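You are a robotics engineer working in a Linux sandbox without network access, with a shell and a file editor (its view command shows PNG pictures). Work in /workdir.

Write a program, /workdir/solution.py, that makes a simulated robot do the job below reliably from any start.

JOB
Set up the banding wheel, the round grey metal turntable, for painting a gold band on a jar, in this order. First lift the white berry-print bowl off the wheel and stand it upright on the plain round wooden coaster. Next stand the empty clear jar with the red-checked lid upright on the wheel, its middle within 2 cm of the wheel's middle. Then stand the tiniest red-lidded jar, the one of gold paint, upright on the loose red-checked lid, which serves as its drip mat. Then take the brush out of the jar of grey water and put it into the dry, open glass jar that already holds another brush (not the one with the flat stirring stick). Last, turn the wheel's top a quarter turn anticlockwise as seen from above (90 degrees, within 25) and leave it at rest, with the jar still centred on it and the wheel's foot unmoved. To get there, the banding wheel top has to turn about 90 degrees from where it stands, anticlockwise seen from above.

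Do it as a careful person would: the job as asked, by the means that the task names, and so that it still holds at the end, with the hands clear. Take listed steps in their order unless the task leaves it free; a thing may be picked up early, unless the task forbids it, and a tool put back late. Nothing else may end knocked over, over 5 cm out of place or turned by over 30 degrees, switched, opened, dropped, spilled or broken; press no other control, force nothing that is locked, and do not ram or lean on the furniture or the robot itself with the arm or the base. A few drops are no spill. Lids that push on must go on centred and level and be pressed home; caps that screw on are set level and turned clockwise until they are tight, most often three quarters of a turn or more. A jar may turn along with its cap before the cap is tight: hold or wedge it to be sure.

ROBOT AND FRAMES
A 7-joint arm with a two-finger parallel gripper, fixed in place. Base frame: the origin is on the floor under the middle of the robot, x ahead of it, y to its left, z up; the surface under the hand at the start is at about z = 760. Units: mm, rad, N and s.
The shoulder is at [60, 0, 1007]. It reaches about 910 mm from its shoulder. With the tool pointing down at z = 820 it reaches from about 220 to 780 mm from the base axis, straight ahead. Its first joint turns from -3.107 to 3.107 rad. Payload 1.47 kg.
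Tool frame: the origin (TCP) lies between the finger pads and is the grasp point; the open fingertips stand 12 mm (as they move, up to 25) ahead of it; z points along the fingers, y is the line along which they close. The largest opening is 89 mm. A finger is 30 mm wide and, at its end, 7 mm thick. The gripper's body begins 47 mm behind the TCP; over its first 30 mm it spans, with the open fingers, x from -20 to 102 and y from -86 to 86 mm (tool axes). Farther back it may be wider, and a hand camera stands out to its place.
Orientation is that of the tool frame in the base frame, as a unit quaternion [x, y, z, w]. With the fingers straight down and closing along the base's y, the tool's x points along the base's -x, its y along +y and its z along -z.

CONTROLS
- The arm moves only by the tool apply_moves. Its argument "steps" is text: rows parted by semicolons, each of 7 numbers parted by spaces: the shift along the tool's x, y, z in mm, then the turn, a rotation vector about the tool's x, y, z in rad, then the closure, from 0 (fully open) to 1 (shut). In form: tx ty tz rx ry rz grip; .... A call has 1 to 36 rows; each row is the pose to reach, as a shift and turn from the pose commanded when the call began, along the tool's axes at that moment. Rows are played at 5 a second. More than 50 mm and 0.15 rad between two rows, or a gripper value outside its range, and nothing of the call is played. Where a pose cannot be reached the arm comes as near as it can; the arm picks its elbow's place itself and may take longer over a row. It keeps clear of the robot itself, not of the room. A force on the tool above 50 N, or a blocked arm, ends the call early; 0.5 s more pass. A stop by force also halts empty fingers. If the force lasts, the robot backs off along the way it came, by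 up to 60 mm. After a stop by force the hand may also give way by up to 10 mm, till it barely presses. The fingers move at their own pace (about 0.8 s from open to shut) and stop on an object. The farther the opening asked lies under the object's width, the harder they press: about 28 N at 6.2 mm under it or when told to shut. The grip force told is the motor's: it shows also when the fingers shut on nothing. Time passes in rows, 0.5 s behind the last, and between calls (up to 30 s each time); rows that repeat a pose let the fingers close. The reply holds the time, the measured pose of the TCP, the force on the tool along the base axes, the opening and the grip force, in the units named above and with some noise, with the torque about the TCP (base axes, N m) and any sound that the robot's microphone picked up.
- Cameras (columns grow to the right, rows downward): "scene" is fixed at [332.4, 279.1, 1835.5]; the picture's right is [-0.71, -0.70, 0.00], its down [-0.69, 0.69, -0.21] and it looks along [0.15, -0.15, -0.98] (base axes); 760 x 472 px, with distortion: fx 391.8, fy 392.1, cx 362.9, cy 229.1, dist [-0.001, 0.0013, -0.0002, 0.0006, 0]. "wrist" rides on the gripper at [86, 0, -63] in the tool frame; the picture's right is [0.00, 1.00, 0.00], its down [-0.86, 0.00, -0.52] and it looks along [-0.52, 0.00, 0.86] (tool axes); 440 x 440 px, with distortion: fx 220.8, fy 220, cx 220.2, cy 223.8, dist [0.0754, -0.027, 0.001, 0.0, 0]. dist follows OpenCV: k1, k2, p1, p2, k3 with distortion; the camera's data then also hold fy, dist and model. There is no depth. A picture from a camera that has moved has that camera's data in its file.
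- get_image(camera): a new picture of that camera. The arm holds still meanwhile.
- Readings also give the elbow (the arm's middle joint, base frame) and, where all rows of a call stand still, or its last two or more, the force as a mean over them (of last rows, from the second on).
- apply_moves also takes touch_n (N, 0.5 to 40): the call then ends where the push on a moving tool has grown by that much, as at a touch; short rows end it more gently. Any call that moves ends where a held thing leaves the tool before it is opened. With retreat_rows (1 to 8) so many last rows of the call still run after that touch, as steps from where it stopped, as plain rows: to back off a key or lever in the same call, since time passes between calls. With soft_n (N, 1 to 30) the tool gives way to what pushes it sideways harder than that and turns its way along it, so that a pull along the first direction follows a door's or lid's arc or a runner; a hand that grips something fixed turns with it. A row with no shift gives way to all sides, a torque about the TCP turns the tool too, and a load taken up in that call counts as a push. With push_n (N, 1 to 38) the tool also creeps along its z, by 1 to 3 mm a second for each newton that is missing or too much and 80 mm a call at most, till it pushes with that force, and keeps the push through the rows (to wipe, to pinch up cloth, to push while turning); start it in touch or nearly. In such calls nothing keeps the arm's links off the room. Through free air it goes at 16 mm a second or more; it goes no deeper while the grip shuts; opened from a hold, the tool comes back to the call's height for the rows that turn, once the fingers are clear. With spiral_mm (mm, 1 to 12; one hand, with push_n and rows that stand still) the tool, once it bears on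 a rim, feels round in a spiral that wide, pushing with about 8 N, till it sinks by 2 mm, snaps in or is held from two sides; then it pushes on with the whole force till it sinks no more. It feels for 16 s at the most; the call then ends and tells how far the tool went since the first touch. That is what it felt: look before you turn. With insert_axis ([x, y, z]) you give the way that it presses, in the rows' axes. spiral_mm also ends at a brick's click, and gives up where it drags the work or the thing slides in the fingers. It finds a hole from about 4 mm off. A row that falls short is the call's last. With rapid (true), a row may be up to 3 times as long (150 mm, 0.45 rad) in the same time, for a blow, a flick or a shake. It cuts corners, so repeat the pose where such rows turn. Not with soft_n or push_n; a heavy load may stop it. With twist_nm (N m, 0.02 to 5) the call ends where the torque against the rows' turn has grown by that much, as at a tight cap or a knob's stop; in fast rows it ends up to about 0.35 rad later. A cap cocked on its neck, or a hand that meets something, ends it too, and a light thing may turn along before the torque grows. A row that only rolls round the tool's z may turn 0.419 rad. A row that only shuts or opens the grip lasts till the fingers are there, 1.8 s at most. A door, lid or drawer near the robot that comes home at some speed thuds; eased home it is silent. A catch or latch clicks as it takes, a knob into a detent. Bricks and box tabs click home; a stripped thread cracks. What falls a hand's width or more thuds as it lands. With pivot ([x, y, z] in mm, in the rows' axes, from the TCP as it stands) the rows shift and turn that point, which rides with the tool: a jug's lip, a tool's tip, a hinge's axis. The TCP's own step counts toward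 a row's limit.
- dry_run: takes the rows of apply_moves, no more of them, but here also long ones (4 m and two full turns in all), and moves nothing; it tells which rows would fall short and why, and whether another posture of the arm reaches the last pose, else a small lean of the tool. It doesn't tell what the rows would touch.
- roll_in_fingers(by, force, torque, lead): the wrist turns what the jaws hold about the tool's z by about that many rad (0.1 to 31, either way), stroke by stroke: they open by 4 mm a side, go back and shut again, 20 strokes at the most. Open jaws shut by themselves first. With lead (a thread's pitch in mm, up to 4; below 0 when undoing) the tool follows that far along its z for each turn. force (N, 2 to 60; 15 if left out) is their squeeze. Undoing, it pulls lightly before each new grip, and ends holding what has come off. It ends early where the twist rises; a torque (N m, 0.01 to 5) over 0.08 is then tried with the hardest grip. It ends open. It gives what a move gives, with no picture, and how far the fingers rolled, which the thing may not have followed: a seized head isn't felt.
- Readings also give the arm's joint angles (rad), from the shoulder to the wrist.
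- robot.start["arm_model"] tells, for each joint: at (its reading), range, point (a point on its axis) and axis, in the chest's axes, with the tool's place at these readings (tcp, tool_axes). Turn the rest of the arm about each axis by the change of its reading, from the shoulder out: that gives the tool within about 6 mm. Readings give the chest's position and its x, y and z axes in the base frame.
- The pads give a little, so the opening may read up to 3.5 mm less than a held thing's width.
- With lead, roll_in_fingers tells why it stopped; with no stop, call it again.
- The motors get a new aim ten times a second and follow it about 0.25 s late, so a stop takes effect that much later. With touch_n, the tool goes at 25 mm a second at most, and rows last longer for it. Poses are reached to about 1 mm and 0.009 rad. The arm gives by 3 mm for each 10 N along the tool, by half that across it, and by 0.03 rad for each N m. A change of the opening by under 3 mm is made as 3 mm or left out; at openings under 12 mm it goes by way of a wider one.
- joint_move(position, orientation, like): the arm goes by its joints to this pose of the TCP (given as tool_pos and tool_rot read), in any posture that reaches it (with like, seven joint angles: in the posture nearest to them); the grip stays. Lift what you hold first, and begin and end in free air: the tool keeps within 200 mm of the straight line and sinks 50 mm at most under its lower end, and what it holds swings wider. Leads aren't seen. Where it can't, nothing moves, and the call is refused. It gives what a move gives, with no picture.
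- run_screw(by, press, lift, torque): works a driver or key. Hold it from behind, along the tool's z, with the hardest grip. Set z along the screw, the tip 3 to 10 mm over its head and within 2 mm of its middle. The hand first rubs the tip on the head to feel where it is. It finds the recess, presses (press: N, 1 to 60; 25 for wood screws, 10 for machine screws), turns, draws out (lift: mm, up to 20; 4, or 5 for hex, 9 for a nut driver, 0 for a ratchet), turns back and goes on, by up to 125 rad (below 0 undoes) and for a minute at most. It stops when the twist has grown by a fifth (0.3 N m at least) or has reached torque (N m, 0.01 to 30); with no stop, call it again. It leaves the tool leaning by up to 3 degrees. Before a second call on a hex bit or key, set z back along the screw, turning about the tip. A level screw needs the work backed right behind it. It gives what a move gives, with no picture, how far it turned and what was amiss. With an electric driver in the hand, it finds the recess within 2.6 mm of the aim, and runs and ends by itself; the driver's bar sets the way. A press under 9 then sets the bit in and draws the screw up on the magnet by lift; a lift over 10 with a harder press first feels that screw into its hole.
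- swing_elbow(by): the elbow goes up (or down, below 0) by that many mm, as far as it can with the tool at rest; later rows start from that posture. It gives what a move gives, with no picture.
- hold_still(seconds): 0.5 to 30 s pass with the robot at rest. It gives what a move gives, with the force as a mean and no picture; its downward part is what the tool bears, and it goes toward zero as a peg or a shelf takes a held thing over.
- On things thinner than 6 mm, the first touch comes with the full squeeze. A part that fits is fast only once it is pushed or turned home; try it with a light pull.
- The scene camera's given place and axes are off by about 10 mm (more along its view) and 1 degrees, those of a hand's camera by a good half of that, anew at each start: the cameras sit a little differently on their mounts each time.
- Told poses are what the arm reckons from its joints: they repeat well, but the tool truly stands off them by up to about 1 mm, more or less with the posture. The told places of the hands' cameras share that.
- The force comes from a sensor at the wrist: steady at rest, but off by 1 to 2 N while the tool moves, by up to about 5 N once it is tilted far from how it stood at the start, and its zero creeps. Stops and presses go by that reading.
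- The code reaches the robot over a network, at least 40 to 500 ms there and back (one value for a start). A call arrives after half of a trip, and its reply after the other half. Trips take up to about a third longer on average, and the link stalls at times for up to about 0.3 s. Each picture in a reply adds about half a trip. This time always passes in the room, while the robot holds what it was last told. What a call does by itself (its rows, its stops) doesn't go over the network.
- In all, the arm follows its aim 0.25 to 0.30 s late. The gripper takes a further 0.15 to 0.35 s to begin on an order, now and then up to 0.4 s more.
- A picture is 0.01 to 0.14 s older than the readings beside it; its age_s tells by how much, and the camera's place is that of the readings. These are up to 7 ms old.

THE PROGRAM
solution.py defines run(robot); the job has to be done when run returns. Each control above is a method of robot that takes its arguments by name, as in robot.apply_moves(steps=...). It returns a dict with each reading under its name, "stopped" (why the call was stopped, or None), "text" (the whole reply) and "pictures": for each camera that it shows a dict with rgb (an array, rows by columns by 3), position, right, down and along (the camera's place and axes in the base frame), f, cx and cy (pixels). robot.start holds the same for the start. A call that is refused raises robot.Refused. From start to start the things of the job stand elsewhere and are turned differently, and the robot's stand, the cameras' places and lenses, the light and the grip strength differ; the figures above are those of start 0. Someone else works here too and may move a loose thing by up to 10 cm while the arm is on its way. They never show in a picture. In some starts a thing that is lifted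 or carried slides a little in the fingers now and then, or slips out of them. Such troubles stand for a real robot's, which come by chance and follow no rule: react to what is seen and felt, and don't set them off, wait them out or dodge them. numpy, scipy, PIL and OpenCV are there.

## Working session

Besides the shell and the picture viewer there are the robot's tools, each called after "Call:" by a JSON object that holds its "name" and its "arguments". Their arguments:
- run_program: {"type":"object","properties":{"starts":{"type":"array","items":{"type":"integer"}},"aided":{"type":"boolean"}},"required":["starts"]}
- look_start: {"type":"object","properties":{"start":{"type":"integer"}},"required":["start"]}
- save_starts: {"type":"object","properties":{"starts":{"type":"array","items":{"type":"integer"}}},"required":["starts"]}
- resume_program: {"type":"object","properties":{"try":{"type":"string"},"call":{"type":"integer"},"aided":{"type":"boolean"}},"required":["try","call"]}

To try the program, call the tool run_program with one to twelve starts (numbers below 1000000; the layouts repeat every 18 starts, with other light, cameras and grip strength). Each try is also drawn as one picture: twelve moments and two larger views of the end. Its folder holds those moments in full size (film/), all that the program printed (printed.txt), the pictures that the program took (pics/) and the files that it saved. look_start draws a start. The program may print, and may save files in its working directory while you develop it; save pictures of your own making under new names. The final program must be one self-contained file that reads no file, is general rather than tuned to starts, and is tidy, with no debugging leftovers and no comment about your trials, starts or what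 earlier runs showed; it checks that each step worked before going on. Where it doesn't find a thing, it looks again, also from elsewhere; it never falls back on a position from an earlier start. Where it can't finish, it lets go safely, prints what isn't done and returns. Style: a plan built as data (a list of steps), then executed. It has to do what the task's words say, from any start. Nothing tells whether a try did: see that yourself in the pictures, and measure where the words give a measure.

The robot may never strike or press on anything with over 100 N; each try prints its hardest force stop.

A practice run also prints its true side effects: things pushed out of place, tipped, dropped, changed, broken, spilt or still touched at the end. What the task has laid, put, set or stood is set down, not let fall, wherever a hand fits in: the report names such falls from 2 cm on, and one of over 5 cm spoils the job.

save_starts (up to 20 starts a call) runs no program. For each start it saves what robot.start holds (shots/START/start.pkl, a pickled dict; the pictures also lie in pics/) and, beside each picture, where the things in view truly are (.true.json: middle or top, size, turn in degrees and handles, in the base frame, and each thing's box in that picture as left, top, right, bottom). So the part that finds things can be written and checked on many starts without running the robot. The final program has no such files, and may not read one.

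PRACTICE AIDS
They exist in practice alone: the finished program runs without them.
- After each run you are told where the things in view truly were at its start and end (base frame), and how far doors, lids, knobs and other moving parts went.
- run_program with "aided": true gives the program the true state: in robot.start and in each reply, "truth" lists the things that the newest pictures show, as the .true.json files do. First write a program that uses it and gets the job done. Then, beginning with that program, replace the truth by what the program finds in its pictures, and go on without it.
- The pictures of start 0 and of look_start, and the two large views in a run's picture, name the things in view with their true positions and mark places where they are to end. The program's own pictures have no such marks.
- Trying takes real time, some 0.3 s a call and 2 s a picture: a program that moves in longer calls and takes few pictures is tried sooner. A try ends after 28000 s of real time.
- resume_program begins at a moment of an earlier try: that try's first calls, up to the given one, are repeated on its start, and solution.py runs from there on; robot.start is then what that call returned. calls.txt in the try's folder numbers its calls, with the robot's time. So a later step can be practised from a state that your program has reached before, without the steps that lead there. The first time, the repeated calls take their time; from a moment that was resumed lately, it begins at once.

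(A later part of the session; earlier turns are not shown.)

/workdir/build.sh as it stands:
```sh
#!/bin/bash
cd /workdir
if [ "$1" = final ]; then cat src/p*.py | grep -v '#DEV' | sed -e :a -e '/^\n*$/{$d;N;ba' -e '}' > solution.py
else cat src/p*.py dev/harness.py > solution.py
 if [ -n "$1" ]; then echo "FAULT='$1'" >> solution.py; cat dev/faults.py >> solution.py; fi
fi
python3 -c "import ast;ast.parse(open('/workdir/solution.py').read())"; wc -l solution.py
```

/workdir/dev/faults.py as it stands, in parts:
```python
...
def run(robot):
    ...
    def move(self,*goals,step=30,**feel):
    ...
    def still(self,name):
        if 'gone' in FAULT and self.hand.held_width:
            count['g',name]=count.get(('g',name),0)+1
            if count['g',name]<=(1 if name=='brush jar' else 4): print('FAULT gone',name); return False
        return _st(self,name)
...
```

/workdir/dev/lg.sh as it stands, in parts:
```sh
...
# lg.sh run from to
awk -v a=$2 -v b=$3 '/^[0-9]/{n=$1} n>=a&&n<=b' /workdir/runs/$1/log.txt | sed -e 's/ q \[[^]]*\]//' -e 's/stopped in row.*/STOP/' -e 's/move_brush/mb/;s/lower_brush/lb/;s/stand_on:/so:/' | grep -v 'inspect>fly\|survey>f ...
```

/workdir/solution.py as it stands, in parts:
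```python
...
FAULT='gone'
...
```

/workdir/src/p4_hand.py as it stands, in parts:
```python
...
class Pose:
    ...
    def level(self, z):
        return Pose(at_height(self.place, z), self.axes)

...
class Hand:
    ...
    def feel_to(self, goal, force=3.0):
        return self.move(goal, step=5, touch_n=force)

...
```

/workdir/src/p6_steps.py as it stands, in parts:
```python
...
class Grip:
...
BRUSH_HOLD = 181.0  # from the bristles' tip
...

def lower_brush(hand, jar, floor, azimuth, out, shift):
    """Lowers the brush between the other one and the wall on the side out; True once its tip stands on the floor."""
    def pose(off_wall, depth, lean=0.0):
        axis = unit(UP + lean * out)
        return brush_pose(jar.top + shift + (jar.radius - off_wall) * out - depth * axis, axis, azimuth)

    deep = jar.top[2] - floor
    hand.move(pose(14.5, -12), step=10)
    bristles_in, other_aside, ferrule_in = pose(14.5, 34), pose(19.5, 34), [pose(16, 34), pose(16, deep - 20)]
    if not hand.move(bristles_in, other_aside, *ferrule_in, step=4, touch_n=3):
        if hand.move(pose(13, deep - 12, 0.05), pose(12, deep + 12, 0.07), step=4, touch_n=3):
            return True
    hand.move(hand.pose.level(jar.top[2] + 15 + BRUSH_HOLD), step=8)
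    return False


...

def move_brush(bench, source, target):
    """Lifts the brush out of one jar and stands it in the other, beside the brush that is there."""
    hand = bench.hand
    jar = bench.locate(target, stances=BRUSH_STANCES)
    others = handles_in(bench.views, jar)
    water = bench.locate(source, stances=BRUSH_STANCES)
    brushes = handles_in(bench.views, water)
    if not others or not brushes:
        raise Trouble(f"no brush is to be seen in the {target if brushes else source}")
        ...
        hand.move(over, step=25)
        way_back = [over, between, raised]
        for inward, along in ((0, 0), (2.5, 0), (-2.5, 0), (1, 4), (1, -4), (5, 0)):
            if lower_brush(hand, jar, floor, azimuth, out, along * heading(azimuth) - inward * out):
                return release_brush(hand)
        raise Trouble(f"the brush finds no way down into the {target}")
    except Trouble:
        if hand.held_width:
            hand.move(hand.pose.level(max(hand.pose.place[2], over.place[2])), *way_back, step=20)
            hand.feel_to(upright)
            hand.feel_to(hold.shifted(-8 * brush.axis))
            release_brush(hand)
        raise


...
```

Call:
{"name": "run_program", "arguments": {"starts": [46,47,43], "aided": true}}

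```text
start 46: the program ran to its end; ended at 674 s after 442 calls; force stops 0; side effects: none; picture: runs/021_start46/film.png
truly, at the start (base frame, mm): finished berry bowl middle [580.0, 470.0, 860.0], turned -90.0 degrees; plain coaster middle [247.0, 505.0, 767.0], turned 18.0 degrees; empty jar middle [756.0, -99.0, 806.0], turned -90.0 degrees; banding wheel top [580.0, 470.0, 830.0], turned -90.0 degrees; small paint jar middle [666.0, -157.0, 791.0], turned -90.0 degrees; spare lid middle [295.0, 246.0, 765.0], turned 18.0 degrees; 25 mm flat brush middle [855.0, 79.0, 869.0], turned -53.0 degrees; brush jar middle [908.0, -55.0, 805.0], turned -73.0 degrees; banding wheel top middle [580.0, 470.0, 823.0], turned to 0.0 degrees (shut 0.0, open 360.0); cotton wad middle [589.0, -26.0, 774.0]; cotton wad middle [606.0, -48.0, 786.0]; glue jar lid middle [702.0, -23.0, 851.0], turned -90.0 degrees; flat paper bag middle [715.0, 222.0, 766.0], turned -90.0 degrees; flat paper bag middle [718.0, 216.0, 762.0], turned -90.0 degrees
truly, at the end (base frame, mm): finished berry bowl middle [246.0, 504.0, 804.0], turned -71.0 degrees; empty jar middle [583.0, 470.0, 866.0], turned -45.0 degrees; small paint jar middle [296.0, 247.0, 793.0], turned -29.0 degrees; spare lid middle [295.0, 246.0, 765.0], turned 18.0 degrees; 25 mm flat brush middle [832.0, 47.0, 783.0], turned 152.0 degrees; brush jar middle [908.0, -56.0, 805.0], turned -72.0 degrees; banding wheel top middle [580.0, 470.0, 823.0], turned to 1.9 degrees (shut 0.0, open 360.0); glue jar lid middle [702.0, -23.0, 851.0], turned -90.0 degrees; tulip middle [981.0, -115.0, 907.0], turned -91.0 degrees; 20 mm flat brush middle [925.0, -82.0, 860.0], turned -60.0 degrees; tulip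 middle [989.0, -148.0, 907.0], turned -88.0 degrees; glue jar middle [702.0, -23.0, 811.0], turned -90.0 degrees; rinse water jar middle [845.0, 93.0, 823.0], turned -65.0 degrees; tulip middle [1015.0, -125.0, 907.0], turned -90.0 degrees; beeswax jar lid middle [741.0, -271.0, 844.0], turned -77.0 degrees; glass vase middle [995.0, -129.0, 845.0], turned -90.0 degrees
truly, parts that move: banding wheel top turns from 0 (shut) to 360 (open) degrees: 0 at the start, -0.3 to 2 on the way, 1.9 at the end
FAULT gone coaster
FAULT gone coaster
FAULT gone coaster
FAULT gone coaster
stand the bowl on the coaster: the coaster is no longer there
done: stand the bowl on the coaster
done: note how the bare wheel stands
FAULT gone wheel
FAULT gone wheel
FAULT gone wheel
FAULT gone wheel
stand the empty jar on the middle of the wheel: the wheel is no longer there
done: stand the empty jar on the middle of the wheel
FAULT gone loose lid
FAULT gone loose lid
FAULT gone loose lid
FAULT gone loose lid
stand the paint jar on the loose lid: the loose lid is no longer there
done: stand the paint jar on the loose lid
FAULT gone brush jar
move the brush into the dry brush jar: the brush jar has been moved
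FAULT blocked
FAULT blocked
FAULT blocked
FAULT blocked
FAULT blocked
FAULT blocked
move the brush into the dry brush jar: the arm fell short
move the brush into the dry brush jar: no brush is to be seen in the water jar
move the brush into the dry brush jar: no brush is to be seen in the water jar
move the brush into the dry brush jar: no brush is to be seen in the water jar
not done: move the brush into the dry brush jar
not done: turn the wheel a quarter turn anticlockwise

start 47: the program ran to its end; ended at 681 s after 429 calls; force stops 0; side effects: none; picture: runs/021_start47/film.png
truly, at the start (base frame, mm): finished berry bowl middle [580.0, 420.0, 860.0], turned -90.0 degrees; plain coaster middle [406.0, 287.0, 767.0], turned 4.0 degrees; empty jar middle [756.0, -149.0, 806.0], turned -90.0 degrees; banding wheel top [580.0, 420.0, 830.0], turned -90.0 degrees; small paint jar middle [666.0, -207.0, 791.0], turned -90.0 degrees; spare lid middle [332.0, 123.0, 765.0], turned 71.0 degrees; 25 mm flat brush middle [855.0, 29.0, 869.0], turned -53.0 degrees; brush jar middle [908.0, -105.0, 805.0], turned -73.0 degrees; banding wheel top middle [580.0, 420.0, 823.0], turned to 0.0 degrees (shut 0.0, open 360.0); berry print dish middle [397.0, -201.0, 781.0], turned -90.0 degrees; woven mat middle [420.0, -210.0, 764.0], turned -94.0 degrees; twist of napkin middle [516.0, -201.0, 770.0], turned -90.0 degrees; crumpled plastic film middle [548.0, -173.0, 777.0], its own corners [[492.0, -58.0, 768.0], [514.0, -279.0, 770.0], [611.0, -292.0, 770.0], [564.0, -102.0, 768.0]], 97% lying open; 34 mm flat brush middle [428.0, -398.0, 774.0], turned -155.0 degrees; small paint jar lid middle [666.0, -207.0, 811.0], turned -90.0 degrees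; cotton pad middle [613.0, -133.0, 778.0]
truly, at the end (base frame, mm): finished berry bowl middle [406.0, 286.0, 804.0], turned -90.0 degrees; plain coaster middle [406.0, 287.0, 767.0], turned 4.0 degrees; empty jar middle [579.0, 423.0, 866.0], turned 53.0 degrees; banding wheel top [580.0, 420.0, 830.0], turned 2.0 degrees; small paint jar middle [333.0, 123.0, 793.0], turned -47.0 degrees; spare lid middle [332.0, 123.0, 765.0], turned 71.0 degrees; 25 mm flat brush middle [891.0, -123.0, 876.0], turned -134.0 degrees; brush jar middle [908.0, -105.0, 805.0], turned -73.0 degrees; banding wheel top middle [580.0, 420.0, 823.0], turned to 92.2 degrees (shut 0.0, open 360.0); empty jar lid middle [579.0, 423.0, 900.0], turned 53.0 degrees; flat paper bag middle [715.0, 172.0, 766.0], turned -90.0 degrees; small paint jar lid middle [333.0, 123.0, 812.0], turned -47.0 degrees; flat paper bag middle [718.0, 166.0, 762.0], turned -90.0 degrees; banding wheel middle [580.0, 420.0, 785.0], turned -90.0 degrees; glue jar lid middle [702.0, -73.0, 851.0], turned -90.0 degrees; cotton wad middle [589.0, -76.0, 774.0]
truly, parts that move: banding wheel top turns from 0 (shut) to 360 (open) degrees: 0 at the start, -0.3 to 93.2 on the way, 92.2 at the end
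FAULT gone coaster
FAULT gone coaster
FAULT gone coaster
FAULT gone coaster
stand the bowl on the coaster: the coaster is no longer there
done: stand the bowl on the coaster
done: note how the bare wheel stands
FAULT gone wheel
FAULT gone wheel
FAULT gone wheel
FAULT gone wheel
stand the empty jar on the middle of the wheel: the wheel is no longer there
done: stand the empty jar on the middle of the wheel
FAULT gone loose lid
FAULT gone loose lid
FAULT gone loose lid
FAULT gone loose lid
stand the paint jar on the loose lid: the loose lid is no longer there
done: stand the paint jar on the loose lid
FAULT gone brush jar
move the brush into the dry brush jar: the brush jar has been moved
FAULT blocked
FAULT blocked
FAULT blocked
FAULT blocked
FAULT blocked
FAULT blocked
move the brush into the dry brush jar: the brush finds no way down into the brush jar
done: move the brush into the dry brush jar
done: turn the wheel a quarter turn anticlockwise

start 43: the program ran to its end; ended at 762 s after 443 calls; force stops 0; side effects: none; picture: runs/021_start43/film.png
truly, at the start (base frame, mm): finished berry bowl middle [580.0, 370.0, 860.0], turned -90.0 degrees; plain coaster middle [297.0, 61.0, 767.0], turned -76.0 degrees; empty jar middle [756.0, -199.0, 806.0], turned -90.0 degrees; banding wheel top [580.0, 370.0, 830.0], turned -90.0 degrees; small paint jar middle [666.0, -257.0, 791.0], turned -90.0 degrees; spare lid middle [380.0, 197.0, 765.0], turned -172.0 degrees; 25 mm flat brush middle [855.0, -21.0, 869.0], turned -53.0 degrees; brush jar middle [908.0, -155.0, 805.0], turned -73.0 degrees; banding wheel top middle [580.0, 370.0, 823.0], turned to 0.0 degrees (shut 0.0, open 360.0); berry print dish middle [397.0, -251.0, 781.0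], turned -90.0 degrees; woven mat middle [420.0, -261.0, 764.0], turned -94.0 degrees; twist of napkin middle [516.0, -251.0, 770.0], turned -90.0 degrees; crumpled plastic film middle [548.0, -223.0, 777.0], its own corners [[492.0, -108.0, 768.0], [514.0, -329.0, 770.0], [611.0, -342.0, 770.0], [564.0, -152.0, 768.0]], 97% lying open; cotton wad middle [606.0, -148.0, 786.0]; cotton pad middle [613.0, -183.0, 778.0]; cotton wad middle [589.0, -126.0, 774.0]
truly, at the end (base frame, mm): finished berry bowl middle [298.0, 59.0, 804.0], turned -174.0 degrees; empty jar middle [582.0, 370.0, 866.0], turned 50.0 degrees; small paint jar middle [380.0, 195.0, 793.0], turned -35.0 degrees; spare lid middle [380.0, 197.0, 765.0], turned -172.0 degrees; 25 mm flat brush middle [891.0, -173.0, 876.0], turned -132.0 degrees; brush jar middle [908.0, -155.0, 805.0], turned -73.0 degrees; banding wheel top middle [580.0, 370.0, 823.0], turned to 89.0 degrees (shut 0.0, open 360.0); empty jar lid middle [582.0, 370.0, 900.0], turned 50.0 degrees; small paint jar lid middle [380.0, 195.0, 812.0], turned -35.0 degrees; flat paper bag middle [715.0, 122.0, 766.0], turned -90.0 degrees; flat paper bag middle [718.0, 116.0, 762.0], turned -90.0 degrees; banding wheel middle [580.0, 370.0, 785.0], turned -90.0 degrees; glue jar lid middle [702.0, -123.0, 851.0], turned -90.0 degrees; cotton wad middle [589.0, -126.0, 774.0]; cotton wad middle [606.0, -148.0, 786.0]; glue jar middle [702.0, -123.0, 811.0], turned -90.0 degrees
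truly, parts that move: banding wheel top turns from 0 (shut) to 360 (open) degrees: 0 at the start, -2.9 to 90.2 on the way, 89 at the end
FAULT gone coaster
FAULT gone coaster
FAULT gone coaster
FAULT gone coaster
stand the bowl on the coaster: the coaster is no longer there
done: stand the bowl on the coaster
done: note how the bare wheel stands
FAULT gone wheel
FAULT gone wheel
FAULT gone wheel
FAULT gone wheel
stand the empty jar on the middle of the wheel: the wheel is no longer there
done: stand the empty jar on the middle of the wheel
FAULT gone loose lid
FAULT gone loose lid
FAULT gone loose lid
FAULT gone loose lid
stand the paint jar on the loose lid: the loose lid is no longer there
done: stand the paint jar on the loose lid
FAULT gone brush jar
move the brush into the dry brush jar: the brush jar has been moved
FAULT blocked
FAULT blocked
FAULT blocked
FAULT blocked
FAULT blocked
FAULT blocked
move the brush into the dry brush jar: the brush finds no way down into the brush jar
done: move the brush into the dry brush jar
done: turn the wheel a quarter turn anticlockwise
```

```bash
cd /workdir && n=$(grep -n "move_brush" runs/021_start46/log.txt | tail -1 | cut -d: -f1); grep -n "move_brush\|T 25 mm\|T rinse" runs/021_start46/log.txt | grep -v "inspect" | tail -52 | sed -e 's/stopped in row/STOP/;s/move_brush/mb/' | cut -c1-210 | cut -d: -f2-
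```

```text
      T 25 mm flat brush [853.0, 79.0, 877.0] -53.0 68 
265 mb:969 t=436.7 [843.6, 92.0, 964.8] w 11.2 F [-0.6, 0.0, 0.5] q [-0.4, 0.8, 0.6, 1.5, -0.3, -0.0, -0.2] 
      T 25 mm flat brush [844.0, 93.0, 895.0] 22.0 90 
266 mb:970 t=438.9 [843.5, 90.9, 1085.6] w 11.2 F [-0.5, 0.0, 0.4] q [-0.5, 0.7, 0.7, 1.4, -0.3, 0.3, -0.2] 
      T 25 mm flat brush [844.0, 92.0, 1017.0] 6.0 90 
267 mb:972 t=440.8 [845.8, 17.4, 1085.2] w 11.2 F [-0.6, -0.3, 0.8] q [0.0, 0.6, 0.1, 1.3, -0.6, 0.5, 0.6] 
      T 25 mm flat brush [840.0, 19.0, 1016.0] -4.0 91 
268 mb:983 t=442.8 [843.4, 91.2, 1085.0] w 11.2 F [-0.7, -0.1, 0.7] q [-0.4, 0.7, 0.7, 1.4, -0.3, 0.3, -0.2] 
      T 25 mm flat brush [844.0, 92.0, 1016.0] 13.0 90 
269 mb:984 t=448.6 [843.2, 91.0, 964.6] w 11.2 F [-0.2, 0.1, 0.8] q [-0.4, 0.8, 0.6, 1.5, -0.3, 0.0, -0.2] 
      T 25 mm flat brush [843.0, 92.0, 895.0] 16.0 90 
270 mb:985 t=451.3 [861.9, 67.2, 939.5] w 11.2 F [-0.4, -0.5, 1.7] q [-0.6, 1.1, 1.0, 1.3, -0.3, 0.3, -0.4] STOP 11: the force on the tool changed by as much 
      T 25 mm flat brush [852.0, 83.0, 873.0] -54.0 74 
271 mb:986>release_brush t=453.1 [861.1, 68.1, 939.6] w 17.6 F [-0.1, -0.1, 0.7] q [-0.6, 1.1, 1.0, 1.3, -0.3, 0.3, -0.4] 
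      T 25 mm flat brush [851.0, 87.0, 871.0] -56.0 71 
272 mb:986>release_brush t=455.1 [861.1, 68.1, 939.6] w 39.6 F [-0.1, 0.0, 0.6] q [-0.6, 1.1, 1.0, 1.3, -0.3, 0.3, -0.4] 
      T 25 mm flat brush [853.0, 82.0, 869.0] -57.0 68 
273 mb:986>release_brush t=457.4 [822.1, 37.6, 973.2] w 39.6 F [-0.2, -0.6, 0.5] q [-0.8, 1.0, 1.1, 1.5, -0.2, 0.3, -0.5] 
      T 25 mm flat brush [842.0, 78.0, 870.0] -82.0 68 
      T 25 mm flat brush [854.0, 81.0, 869.0] -58.0 67 
308 mb:950>fly t=502.3 [713.8, 76.4, 1015.2] w 88.8 F [-0.6, -0.2, 0.5] q [-0.4, 0.2, 0.5, 2.0, -0.5, 0.1, 0.4] 
309 mb:951 dry every row is in reach
310 mb:958 t=504.5 [823.4, 15.4, 968.6] w 45.2 F [-0.2, -0.2, 1.0] q [-0.9, 1.1, 1.2, 1.4, -0.2, 0.4, -0.5] 
311 mb:959>still_there pic 95
312 mb:961 t=508.3 [865.8, 56.0, 932.7] w 45.2 F [-0.7, -0.6, 0.6] q [-0.6, 1.2, 1.1, 1.2, -0.2, 0.4, -0.5] 
313 mb:964 t=510.3 [865.8, 55.9, 932.8] w 20.0 F [-0.6, -0.5, 0.7] q [-0.6, 1.2, 1.1, 1.2, -0.2, 0.4, -0.5] 
314 mb:965>grip t=512.3 [865.8, 55.9, 932.8] w 11.2 F [-0.8, -0.3, 0.7] q [-0.6, 1.2, 1.1, 1.2, -0.2, 0.4, -0.5] 
315 mb:968 t=513.5 [865.8, 56.3, 939.8] w 11.2 F [1.1, -1.3, 1.5] q [-0.6, 1.2, 1.1, 1.2, -0.2, 0.5, -0.5] 
      T 25 mm flat brush [853.0, 81.0, 876.0] -57.0 67 
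316 mb:969 t=515.4 [843.2, 92.1, 966.0] w 11.2 F [-0.2, -0.1, 0.5] q [-0.4, 0.8, 0.6, 1.5, -0.3, 0.0, -0.2] 
      T 25 mm flat brush [845.0, 94.0, 897.0] -11.0 90 
317 mb:970 t=517.6 [843.3, 90.4, 1087.2] w 11.2 F [-0.5, -0.4, 1.1] q [-0.4, 0.7, 0.7, 1.4, -0.3, 0.3, -0.2] 
      T 25 mm flat brush [845.0, 92.0, 1018.0] -10.0 90 
318 mb:972 t=519.6 [844.6, 16.8, 1085.7] w 11.2 F [-0.2, 0.0, 0.9] q [0.0, 0.6, 0.1, 1.3, -0.6, 0.5, 0.7] 
      T 25 mm flat brush [840.0, 17.0, 1015.0] 1.0 91 
319 mb:973>still_there pic 96
320 mb:975 t=521.5 [871.5, -41.0, 1057.4] w 11.2 F [-0.3, -0.1, 1.1] q [0.3, 0.8, -0.4, 1.1, -1.0, 0.6, 1.5] 
      T 25 mm flat brush [883.0, -51.0, 988.0] 134.0 91 
321 mb:978 t=523.1 [893.1, -70.2, 1045.3] w 11.2 F [-0.5, -0.2, 1.0] q [0.1, 1.1, -0.2, 0.5, -0.6, 0.9, 1.1] 
      T 25 mm flat brush [895.0, -70.0, 974.0] -73.0 90 
322 mb:978 t=524.1 [894.4, -68.7, 1046.2] w 11.2 F [-0.5, 0.0, 0.8] q [0.1, 1.1, -0.2, 0.5, -0.6, 0.9, 1.1] 
323 mb:978 t=525.1 [891.2, -71.4, 1046.4] w 11.2 F [-0.9, -0.3, 0.9] q [0.1, 1.1, -0.2, 0.6, -0.6, 0.9, 1.1] 
324 mb:978 t=526.3 [896.1, -72.4, 1045.2] w 11.2 F [-0.5, -0.2, 0.9] q [0.1, 1.2, -0.2, 0.4, -0.6, 1.0, 1.1] 
      T 25 mm flat brush [898.0, -73.0, 974.0] -88.0 90 
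325 mb:978 t=527.5 [890.9, -66.9, 1047.0] w 11.2 F [-0.3, 0.0, 0.5] q [0.2, 1.1, -0.3, 0.6, -0.6, 0.9, 1.1] 
      T 25 mm flat brush [893.0, -67.0, 976.0] -2.0 90 
326 mb:978 t=528.5 [895.0, -66.1, 1045.5] w 11.2 F [-0.6, 0.3, 0.9] q [0.1, 1.2, -0.3, 0.4, -0.5, 1.0, 1.1] 
      T 25 mm flat brush [897.0, -66.0, 974.0] -70.0 90 
327 mb:983 t=529.3 [894.8, -66.5, 1045.6] w 11.2 F [-0.6, -0.2, 0.7] q [0.1, 1.2, -0.3, 0.4, -0.5, 1.0, 1.1] 
      T 25 mm flat brush [896.0, -66.0, 947.0] -81.0 90 
      T 25 mm flat brush [881.0, -56.0, 944.0] 161.0 87 
      T 25 mm flat brush [832.0, 47.0, 783.0] 152.0 121 
```

```bash
cd /workdir && python3 - <<'E'
def sub(f,a,b):
    s=open(f).read(); assert s.count(a)==1,(f,a,s.count(a)); open(f,'w').write(s.replace(a,b))
sub('src/p6_steps.py','''            hand.move(hand.pose.level(max(hand.pose.place[2], over.place[2])), *way_back, step=20)
            hand.feel_to(upright)
''','''            if way_back:
                hand.move(hand.pose.level(max(hand.pose.place[2], jar.top[2] + 12 + BRUSH_HOLD)), step=8)
                hand.move(*way_back, step=20)
            hand.feel_to(upright)
''')
sub('dev/faults.py',"if 'gone' in FAULT and self.hand.held_width:","if 'gone' in FAULT and self.hand.held_width and (name=='brush jar' or 'brush' not in FAULT):")
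E
./build.sh gonebrush
```

```text
1191 solution.py
```

Call:
{"name": "run_program", "arguments": {"starts": [46,49,44,40], "aided": true}}

```text
start 46: the program ran to its end; ended at 485 s after 297 calls; force stops 0; side effects: none; picture: runs/022_start46/film.png
truly, at the start (base frame, mm): finished berry bowl middle [580.0, 470.0, 860.0], turned -90.0 degrees; plain coaster middle [247.0, 505.0, 767.0], turned 18.0 degrees; empty jar middle [756.0, -99.0, 806.0], turned -90.0 degrees; banding wheel top [580.0, 470.0, 830.0], turned -90.0 degrees; small paint jar middle [666.0, -157.0, 791.0], turned -90.0 degrees; spare lid middle [295.0, 246.0, 765.0], turned 18.0 degrees; 25 mm flat brush middle [855.0, 79.0, 869.0], turned -53.0 degrees; brush jar middle [908.0, -55.0, 805.0], turned -73.0 degrees; banding wheel top middle [580.0, 470.0, 823.0], turned to 0.0 degrees (shut 0.0, open 360.0); cotton wad middle [589.0, -26.0, 774.0]; cotton wad middle [606.0, -48.0, 786.0]; glue jar lid middle [702.0, -23.0, 851.0], turned -90.0 degrees; flat paper bag middle [715.0, 222.0, 766.0], turned -90.0 degrees; flat paper bag middle [718.0, 216.0, 762.0], turned -90.0 degrees
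truly, at the end (base frame, mm): finished berry bowl middle [246.0, 504.0, 804.0], turned -68.0 degrees; plain coaster middle [247.0, 505.0, 767.0], turned 18.0 degrees; empty jar middle [580.0, 472.0, 866.0], turned 47.0 degrees; banding wheel top [580.0, 470.0, 830.0], turned 0.0 degrees; small paint jar middle [295.0, 247.0, 793.0], turned -30.0 degrees; spare lid middle [295.0, 246.0, 765.0], turned 18.0 degrees; 25 mm flat brush middle [890.0, -69.0, 876.0], turned -136.0 degrees; brush jar middle [909.0, -55.0, 805.0], turned -73.0 degrees; banding wheel top middle [580.0, 470.0, 823.0], turned to 89.8 degrees (shut 0.0, open 360.0); empty jar lid middle [580.0, 472.0, 900.0], turned 47.0 degrees; flat paper bag middle [715.0, 222.0, 766.0], turned -90.0 degrees; flat paper bag middle [718.0, 216.0, 762.0], turned -90.0 degrees; small paint jar lid middle [295.0, 247.0, 812.0], turned -30.0 degrees; banding wheel middle [580.0, 470.0, 785.0], turned -90.0 degrees; glue jar lid middle [702.0, -23.0, 851.0], turned -90.0 degrees; cotton wad middle [589.0, -26.0, 774.0]
truly, parts that move: banding wheel top turns from 0 (shut) to 360 (open) degrees: 0 at the start, -0.3 to 91.2 on the way, 89.8 at the end
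done: stand the bowl on the coaster
done: note how the bare wheel stands
done: stand the empty jar on the middle of the wheel
done: stand the paint jar on the loose lid
FAULT gone brush jar
move the brush into the dry brush jar: the brush jar has been moved
FAULT blocked
FAULT blocked
FAULT blocked
FAULT blocked
FAULT blocked
FAULT blocked
move the brush into the dry brush jar: the brush finds no way down into the brush jar
done: move the brush into the dry brush jar
done: turn the wheel a quarter turn anticlockwise

start 49: the program ran to its end; ended at 550 s after 297 calls; force stops 0; side effects: none; picture: runs/022_start49/film.png
truly, at the start (base frame, mm): finished berry bowl middle [580.0, 470.0, 860.0], turned -90.0 degrees; plain coaster middle [318.0, 340.0, 767.0], turned -116.0 degrees; empty jar middle [756.0, -99.0, 806.0], turned -90.0 degrees; banding wheel top [580.0, 470.0, 830.0], turned -90.0 degrees; small paint jar middle [666.0, -157.0, 791.0], turned -90.0 degrees; spare lid middle [362.0, 189.0, 765.0], turned -173.0 degrees; 25 mm flat brush middle [855.0, 79.0, 869.0], turned -53.0 degrees; brush jar middle [908.0, -55.0, 805.0], turned -73.0 degrees; banding wheel top middle [580.0, 470.0, 823.0], turned to 0.0 degrees (shut 0.0, open 360.0); banding wheel middle [580.0, 470.0, 785.0], turned -90.0 degrees
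truly, at the end (base frame, mm): finished berry bowl middle [319.0, 340.0, 804.0], turned -80.0 degrees; plain coaster middle [318.0, 340.0, 767.0], turned -116.0 degrees; empty jar middle [581.0, 470.0, 866.0], turned 52.0 degrees; banding wheel top [580.0, 470.0, 830.0], turned 1.0 degrees; small paint jar middle [363.0, 188.0, 793.0], turned -44.0 degrees; spare lid middle [362.0, 189.0, 765.0], turned -173.0 degrees; 25 mm flat brush middle [891.0, -72.0, 876.0], turned -136.0 degrees; brush jar middle [908.0, -55.0, 805.0], turned -73.0 degrees; banding wheel top middle [580.0, 470.0, 823.0], turned to 91.1 degrees (shut 0.0, open 360.0); empty jar lid middle [581.0, 470.0, 900.0], turned 52.0 degrees; small paint jar lid middle [363.0, 188.0, 812.0], turned -44.0 degrees; flat paper bag middle [715.0, 222.0, 766.0], turned -90.0 degrees; flat paper bag middle [718.0, 216.0, 762.0], turned -90.0 degrees; banding wheel middle [580.0, 470.0, 785.0], turned -90.0 degrees; glue jar lid middle [702.0, -23.0, 851.0], turned -90.0 degrees; cotton wad middle [589.0, -26.0, 774.0]
truly, parts that move: banding wheel top turns from 0 (shut) to 360 (open) degrees: 0 at the start, -0.4 to 91.8 on the way, 91.1 at the end
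done: stand the bowl on the coaster
done: note how the bare wheel stands
done: stand the empty jar on the middle of the wheel
done: stand the paint jar on the loose lid
FAULT gone brush jar
move the brush into the dry brush jar: the brush jar has been moved
FAULT blocked
FAULT blocked
FAULT blocked
FAULT blocked
FAULT blocked
FAULT blocked
move the brush into the dry brush jar: the brush finds no way down into the brush jar
done: move the brush into the dry brush jar
done: turn the wheel a quarter turn anticlockwise

start 44: the program ran to its end; ended at 565 s after 300 calls; force stops 0; side effects: none; picture: runs/022_start44/film.png
truly, at the start (base frame, mm): finished berry bowl middle [582.0, 408.0, 860.0], turned 178.0 degrees; plain coaster middle [423.0, 531.0, 767.0], turned 133.0 degrees; empty jar middle [756.0, -149.0, 806.0], turned -90.0 degrees; banding wheel top [580.0, 420.0, 830.0], turned -90.0 degrees; small paint jar middle [666.0, -207.0, 791.0], turned -90.0 degrees; spare lid middle [378.0, 198.0, 765.0], turned 41.0 degrees; 25 mm flat brush middle [855.0, 29.0, 869.0], turned -53.0 degrees; brush jar middle [908.0, -105.0, 805.0], turned -73.0 degrees; banding wheel top middle [580.0, 420.0, 823.0], turned to -0.0 degrees (shut 0.0, open 360.0); cotton wad middle [589.0, -76.0, 774.0]; cotton wad middle [606.0, -98.0, 786.0]
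truly, at the end (base frame, mm): finished berry bowl middle [423.0, 531.0, 804.0], turned -164.0 degrees; plain coaster middle [423.0, 531.0, 767.0], turned 133.0 degrees; empty jar middle [581.0, 419.0, 866.0], turned 53.0 degrees; small paint jar middle [379.0, 197.0, 793.0], turned -39.0 degrees; spare lid middle [378.0, 198.0, 765.0], turned 41.0 degrees; 25 mm flat brush middle [890.0, -121.0, 876.0], turned -134.0 degrees; brush jar middle [908.0, -105.0, 805.0], turned -73.0 degrees; banding wheel top middle [580.0, 420.0, 823.0], turned to 90.2 degrees (shut 0.0, open 360.0); empty jar lid middle [581.0, 419.0, 900.0], turned 53.0 degrees; small paint jar lid middle [379.0, 197.0, 812.0], turned -39.0 degrees; flat paper bag middle [715.0, 172.0, 766.0], turned -90.0 degrees; flat paper bag middle [718.0, 166.0, 762.0], turned -90.0 degrees; banding wheel middle [580.0, 420.0, 785.0], turned -90.0 degrees; glue jar lid middle [702.0, -73.0, 851.0], turned -90.0 degrees; cotton wad middle [589.0, -76.0, 774.0]; cotton wad middle [606.0, -98.0, 786.0]
truly, parts that move: banding wheel top turns from 0 (shut) to 360 (open) degrees: -0 at the start, -1.6 to 91 on the way, 90.2 at the end
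done: stand the bowl on the coaster
done: note how the bare wheel stands
done: stand the empty jar on the middle of the wheel
done: stand the paint jar on the loose lid
FAULT gone brush jar
move the brush into the dry brush jar: the brush jar has been moved
FAULT blocked
FAULT blocked
FAULT blocked
FAULT blocked
FAULT blocked
FAULT blocked
move the brush into the dry brush jar: the brush finds no way down into the brush jar
done: move the brush into the dry brush jar
done: turn the wheel a quarter turn anticlockwise

start 40: the program ran to its end; ended at 553 s after 361 calls; force stops 0; side effects: none; picture: runs/022_start40/film.png
truly, at the start (base frame, mm): finished berry bowl middle [580.0, 370.0, 860.0], turned -90.0 degrees; plain coaster middle [361.0, 351.0, 767.0], turned 63.0 degrees; empty jar middle [756.0, -199.0, 806.0], turned -90.0 degrees; banding wheel top [580.0, 370.0, 830.0], turned -90.0 degrees; small paint jar middle [666.0, -257.0, 791.0], turned -90.0 degrees; spare lid middle [336.0, 54.0, 765.0], turned -19.0 degrees; 25 mm flat brush middle [855.0, -21.0, 869.0], turned -53.0 degrees; brush jar middle [908.0, -155.0, 805.0], turned -73.0 degrees; banding wheel top middle [580.0, 370.0, 823.0], turned to 0.0 degrees (shut 0.0, open 360.0)
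truly, at the end (base frame, mm): finished berry bowl middle [361.0, 351.0, 804.0], turned -76.0 degrees; plain coaster middle [361.0, 351.0, 767.0], turned 63.0 degrees; empty jar middle [581.0, 371.0, 866.0], turned 52.0 degrees; small paint jar middle [336.0, 53.0, 793.0], turned -56.0 degrees; spare lid middle [336.0, 54.0, 765.0], turned -19.0 degrees; 25 mm flat brush middle [891.0, -161.0, 876.0], turned 11.0 degrees; brush jar middle [908.0, -155.0, 805.0], turned -72.0 degrees; banding wheel top middle [580.0, 370.0, 823.0], turned to 91.2 degrees (shut 0.0, open 360.0); empty jar lid middle [581.0, 371.0, 900.0], turned 52.0 degrees; banding wheel middle [580.0, 370.0, 785.0], turned -90.0 degrees; flat paper bag middle [715.0, 122.0, 766.0], turned -90.0 degrees; flat paper bag middle [718.0, 116.0, 762.0], turned -90.0 degrees; small paint jar lid middle [336.0, 53.0, 812.0], turned -56.0 degrees; glue jar lid middle [702.0, -123.0, 851.0], turned -90.0 degrees; cotton wad middle [589.0, -126.0, 774.0]; rinse water jar middle [844.0, -8.0, 823.0], turned -68.0 degrees
truly, parts that move: banding wheel top turns from 0 (shut) to 360 (open) degrees: 0 at the start, -0.4 to 91.7 on the way, 91.2 at the end
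done: stand the bowl on the coaster
done: note how the bare wheel stands
done: stand the empty jar on the middle of the wheel
done: stand the paint jar on the loose lid
FAULT gone brush jar
move the brush into the dry brush jar: the brush jar has been moved
FAULT blocked
FAULT blocked
FAULT blocked
FAULT blocked
FAULT blocked
FAULT blocked
move the brush into the dry brush jar: the brush finds no way down into the brush jar
move the brush into the dry brush jar: the arm fell short
done: move the brush into the dry brush jar
done: turn the wheel a quarter turn anticlockwise
```

```bash
cd /workdir && grep "move_brush\|T 25 mm\|T rinse\|handles_in" runs/022_start40/log.txt | grep -v "inspect" | awk '/^[0-9]/{n=$1} n>=205' | sed -e 's/stopped in row/STOP/;s/move_brush/mb/;s/lower_brush/lb/;s/ F \[[^]]*\]//' | cut -c1-170 | grep -v "dry " | head -90; grep -c "move_brush.*dry" runs/022_start40/log.txt
```

```text
232 mb:950>fly t=351.3 [715.0, -4.7, 1013.7] w 88.8 q [-0.5, 0.2, 0.5, 2.0, -0.5, 0.1, 0.4] 
235 mb:958 t=353.9 [748.3, 6.6, 956.1] w 44.9 q [-0.1, 0.6, -0.1, 2.0, -0.6, -0.7, -0.0] 
236 mb:959>still_there pic 78
237 mb:961 t=357.8 [812.5, 22.0, 931.0] w 44.9 q [-0.1, 0.8, -0.0, 1.7, -0.6, -0.6, 0.0] 
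238 mb:964 t=359.8 [812.5, 22.0, 931.0] w 19.6 q [-0.1, 0.8, -0.0, 1.7, -0.6, -0.6, 0.0] 
239 mb:965>grip t=361.6 [812.9, 22.1, 932.1] w 11.2 q [-0.1, 0.8, -0.0, 1.7, -0.6, -0.6, 0.0] 
      T 25 mm flat brush [832.0, 3.0, 870.0] 131.0 111 
240 mb:968 t=362.9 [811.4, 21.8, 936.3] w 11.2 q [-0.1, 0.8, -0.0, 1.7, -0.6, -0.6, 0.0] 
      T 25 mm flat brush [830.0, 2.0, 874.0] 130.0 111 
241 mb:969 t=364.9 [844.5, -6.7, 965.3] w 11.2 q [-0.7, 0.9, 0.8, 1.5, -0.9, 0.1, 0.2] 
      T 25 mm flat brush [843.0, -8.0, 898.0] 19.0 90 
242 mb:970 t=367.1 [845.7, -6.3, 1085.6] w 11.2 q [-0.7, 0.8, 1.0, 1.4, -0.7, 0.3, 0.1] 
      T 25 mm flat brush [843.0, -8.0, 1018.0] 14.0 90 
243 mb:972 t=368.9 [847.9, -77.6, 1084.8] w 11.2 q [-0.4, 0.7, 0.5, 1.2, -0.9, 0.6, 0.7] 
      T 25 mm flat brush [839.0, -77.0, 1018.0] -9.0 91 
244 mb:973>still_there pic 79
245 mb:975 t=370.8 [873.5, -138.1, 1056.0] w 11.2 q [-0.1, 0.8, 0.1, 1.1, -1.4, 0.7, 1.5] 
      T 25 mm flat brush [881.0, -147.0, 990.0] 130.0 91 
246 mb:978>lb:905 t=372.6 [893.7, -168.2, 1042.1] w 11.2 q [-0.1, 1.2, 0.2, 0.4, -1.0, 1.0, 1.1] 
      T 25 mm flat brush [893.0, -168.0, 975.0] -47.0 90 
247 mb:978>lb:907 t=377.9 [896.9, -165.4, 970.8] w 11.2 q [-0.1, 1.1, 0.0, 0.7, -0.9, 0.8, 1.2] STOP 24: the force on the tool changed by as much 
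      T 25 mm flat brush [896.0, -165.0, 904.0] -47.0 90 
248 mb:978>lb:910 t=380.8 [894.3, -165.7, 1037.5] w 11.2 q [-0.1, 1.2, 0.0, 0.4, -0.8, 0.9, 1.0] 
      T 25 mm flat brush [893.0, -165.0, 967.0] -49.0 90 
249 mb:984 t=382.0 [893.4, -166.4, 1040.6] w 11.2 q [-0.1, 1.2, -0.0, 0.4, -0.7, 0.9, 1.0] 
      T 25 mm flat brush [892.0, -166.0, 970.0] -48.0 90 
250 mb:985 t=385.3 [846.4, -6.5, 1086.1] w 11.2 q [-0.6, 0.7, 0.8, 1.4, -0.3, 0.3, -0.2] 
      T 25 mm flat brush [844.0, -8.0, 1013.0] 14.0 90 
251 mb:986 t=391.2 [844.0, -5.9, 965.1] w 11.2 q [-0.5, 0.8, 0.6, 1.5, -0.4, -0.0, -0.2] 
      T 25 mm flat brush [842.0, -7.0, 892.0] 14.0 90 
252 mb:987 t=393.1 [831.2, 4.9, 947.6] w 11.2 q [-0.5, 0.8, 0.5, 1.7, -0.4, -0.2, -0.2] STOP 7: the force on the tool changed by as much a
      T 25 mm flat brush [838.0, -6.0, 875.0] 113.0 99 
253 mb:988>release_brush t=394.9 [831.2, 4.5, 947.8] w 17.6 q [-0.5, 0.8, 0.5, 1.7, -0.4, -0.2, -0.2] 
254 mb:988>release_brush t=396.7 [831.2, 4.5, 947.7] w 39.6 q [-0.5, 0.8, 0.5, 1.7, -0.4, -0.2, -0.2] 
      T 25 mm flat brush [839.0, -4.0, 872.0] 112.0 107 
255 mb:988>release_brush t=398.9 [779.4, -7.7, 976.6] w 39.6 q [-0.6, 0.6, 0.6, 1.9, -0.5, -0.3, -0.2] 
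      T 25 mm flat brush [829.0, -8.0, 870.0] 154.0 111 
       handles_in [([ 923.3 -177.4  848.7] [ 27.  -47.6  83.7] [(17), (27), (27), (28)])]
      T 25 mm flat brush [831.0, 1.0, 868.0] 146.0 114 
       handles_in [([ 923.5 -176.5  848.5] [ 25.6 -47.4  84.3] [(19), (25), (27), (27)])]
       handles_in [([ 922.6 -176.8  848.6] [ 26.4 -47.7  83.8] [(24), (27), (28), (28)])]
       handles_in [([825.2   5.2 885. ] [-33.5  22.9  91.4] [(26), (26), (28), (28)])]
292 mb:950>fly t=443.1 [714.6, -5.5, 1014.1] w 88.8 q [-0.5, 0.2, 0.5, 2.0, -0.5, 0.1, 0.4] 
295 mb:958 t=445.8 [744.5, 0.3, 953.6] w 45.2 q [-0.2, 0.6, 0.0, 2.0, -0.6, -0.8, -0.1] 
296 mb:959>still_there pic 96
297 mb:961 t=449.7 [808.8, 16.7, 930.5] w 45.2 q [-0.2, 0.8, 0.1, 1.7, -0.6, -0.7, -0.0] 
298 mb:964 t=451.6 [808.8, 16.6, 930.6] w 20.0 q [-0.2, 0.8, 0.0, 1.7, -0.6, -0.6, -0.0] 
299 mb:965>grip t=453.6 [809.0, 16.8, 931.9] w 11.2 q [-0.2, 0.8, 0.1, 1.7, -0.6, -0.6, -0.0] 
      T 25 mm flat brush [830.0, 0.0, 871.0] 136.0 110 
300 mb:968 t=454.8 [808.9, 16.1, 936.9] w 11.2 q [-0.2, 0.8, 0.0, 1.7, -0.6, -0.6, -0.0] 
      T 25 mm flat brush [830.0, -1.0, 876.0] 135.0 110 
301 mb:969 t=456.8 [844.8, -8.4, 964.8] w 11.2 q [-0.6, 0.9, 0.7, 1.5, -0.8, 0.1, 0.2] 
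      T 25 mm flat brush [844.0, -9.0, 898.0] 12.0 90 
302 mb:970 t=459.0 [844.2, -5.9, 1085.6] w 11.2 q [-0.7, 0.8, 1.0, 1.4, -0.7, 0.3, 0.1] 
      T 25 mm flat brush [843.0, -7.0, 1019.0] 12.0 90 
303 mb:972 t=460.8 [846.7, -78.6, 1085.8] w 11.2 q [-0.4, 0.6, 0.5, 1.3, -0.9, 0.5, 0.7] 
      T 25 mm flat brush [839.0, -79.0, 1020.0] -9.0 91 
304 mb:973>still_there pic 97
305 mb:975 t=462.8 [874.2, -139.4, 1056.3] w 11.2 q [-0.1, 0.8, 0.1, 1.1, -1.4, 0.7, 1.5] 
      T 25 mm flat brush [882.0, -149.0, 991.0] 129.0 91 
306 mb:978>lb:905 t=464.5 [893.3, -169.5, 1041.3] w 11.2 q [-0.1, 1.2, 0.1, 0.4, -0.9, 0.9, 1.1] 
      T 25 mm flat brush [892.0, -169.0, 975.0] -49.0 90 
307 mb:978>lb:907 t=469.9 [896.7, -166.7, 964.5] w 11.2 q [-0.0, 1.1, -0.1, 0.7, -0.8, 0.7, 1.2] 
      T 25 mm flat brush [896.0, -167.0, 898.0] -48.0 90 
308 mb:978>lb:908 t=472.5 [888.8, -174.2, 942.5] w 11.2 q [-0.0, 1.1, -0.2, 0.9, -0.8, 0.6, 1.4] STOP 10: the force on the tool changed by as much 
      T 25 mm flat brush [891.0, -172.0, 876.0] -86.0 87 
309 mb:979>release_brush t=474.3 [888.8, -174.2, 942.6] w 17.6 q [-0.0, 1.1, -0.2, 0.9, -0.8, 0.6, 1.4] 
      T 25 mm flat brush [888.0, -165.0, 876.0] -128.0 87 
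310 mb:979>release_brush t=476.1 [888.8, -174.2, 942.6] w 39.6 q [-0.0, 1.1, -0.2, 0.9, -0.8, 0.6, 1.4] 
      T 25 mm flat brush [891.0, -161.0, 876.0] 11.0 90 
311 mb:979>release_brush t=478.3 [853.4, -138.9, 975.8] w 39.6 q [0.1, 0.8, -0.2, 1.2, -0.9, 0.6, 1.5] 
       handles_in [([ 923.  -176.1  849.2] [ 25.8 -47.5  84.1] [(0), (15), (21), (27)]), ([ 891.7 -160.4  849.2] [ -0.8  -1.3 100. ] [(3), (13), (20), (23)])]
       handles_in []
       handles_in [([ 922.2 -174.4  848.5] [ 23.5 -47.3  84.9] [(2), (14), (19), (28)]), ([ 892.2 -160.2  848.5] [-3.6 -1.5 99.9] [(3), (5), (20), (25)])]
       handles_in []
9
```

```bash
cd /workdir && python3 - <<'E'
def sub(f,a,b):
    s=open(f).read(); assert s.count(a)==1,(f,a,s.count(a)); open(f,'w').write(s.replace(a,b))
sub('src/p6_steps.py','''    deep = jar.top[2] - floor
    hand.move(pose(14.5, -12), step=10)
''','''    deep, entry = jar.top[2] - floor, pose(14.5, -12)
    hand.move(entry, step=10)
''')
sub('src/p6_steps.py','''    hand.move(hand.pose.level(jar.top[2] + 15 + BRUSH_HOLD), step=8)
    return False''','''    hand.move(entry, step=8)
    return False''')
E
./build.sh final; cp solution.py dev/final_v2.py; diff dev/final_v1.py solution.py; awk 'length>120{print FNR": "length}' solution.py; grep -c "DEV\|FAULT\|pickle\|truth" solution.py
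```

```text
1104 solution.py
902,903c902,903
<     deep = jar.top[2] - floor
<     hand.move(pose(14.5, -12), step=10)
---
>     deep, entry = jar.top[2] - floor, pose(14.5, -12)
>     hand.move(entry, step=10)
908c908
<     hand.move(hand.pose.level(jar.top[2] + 15 + BRUSH_HOLD), step=8)
---
>     hand.move(entry, step=8)
981c981,983
<             hand.move(hand.pose.level(max(hand.pose.place[2], over.place[2])), *way_back, step=20)
---
>             if way_back:
>                 hand.move(hand.pose.level(max(hand.pose.place[2], jar.top[2] + 12 + BRUSH_HOLD)), step=8)
>                 hand.move(*way_back, step=20)
989a992,993
>     if source not in bench.seen:
>         return False
0
```

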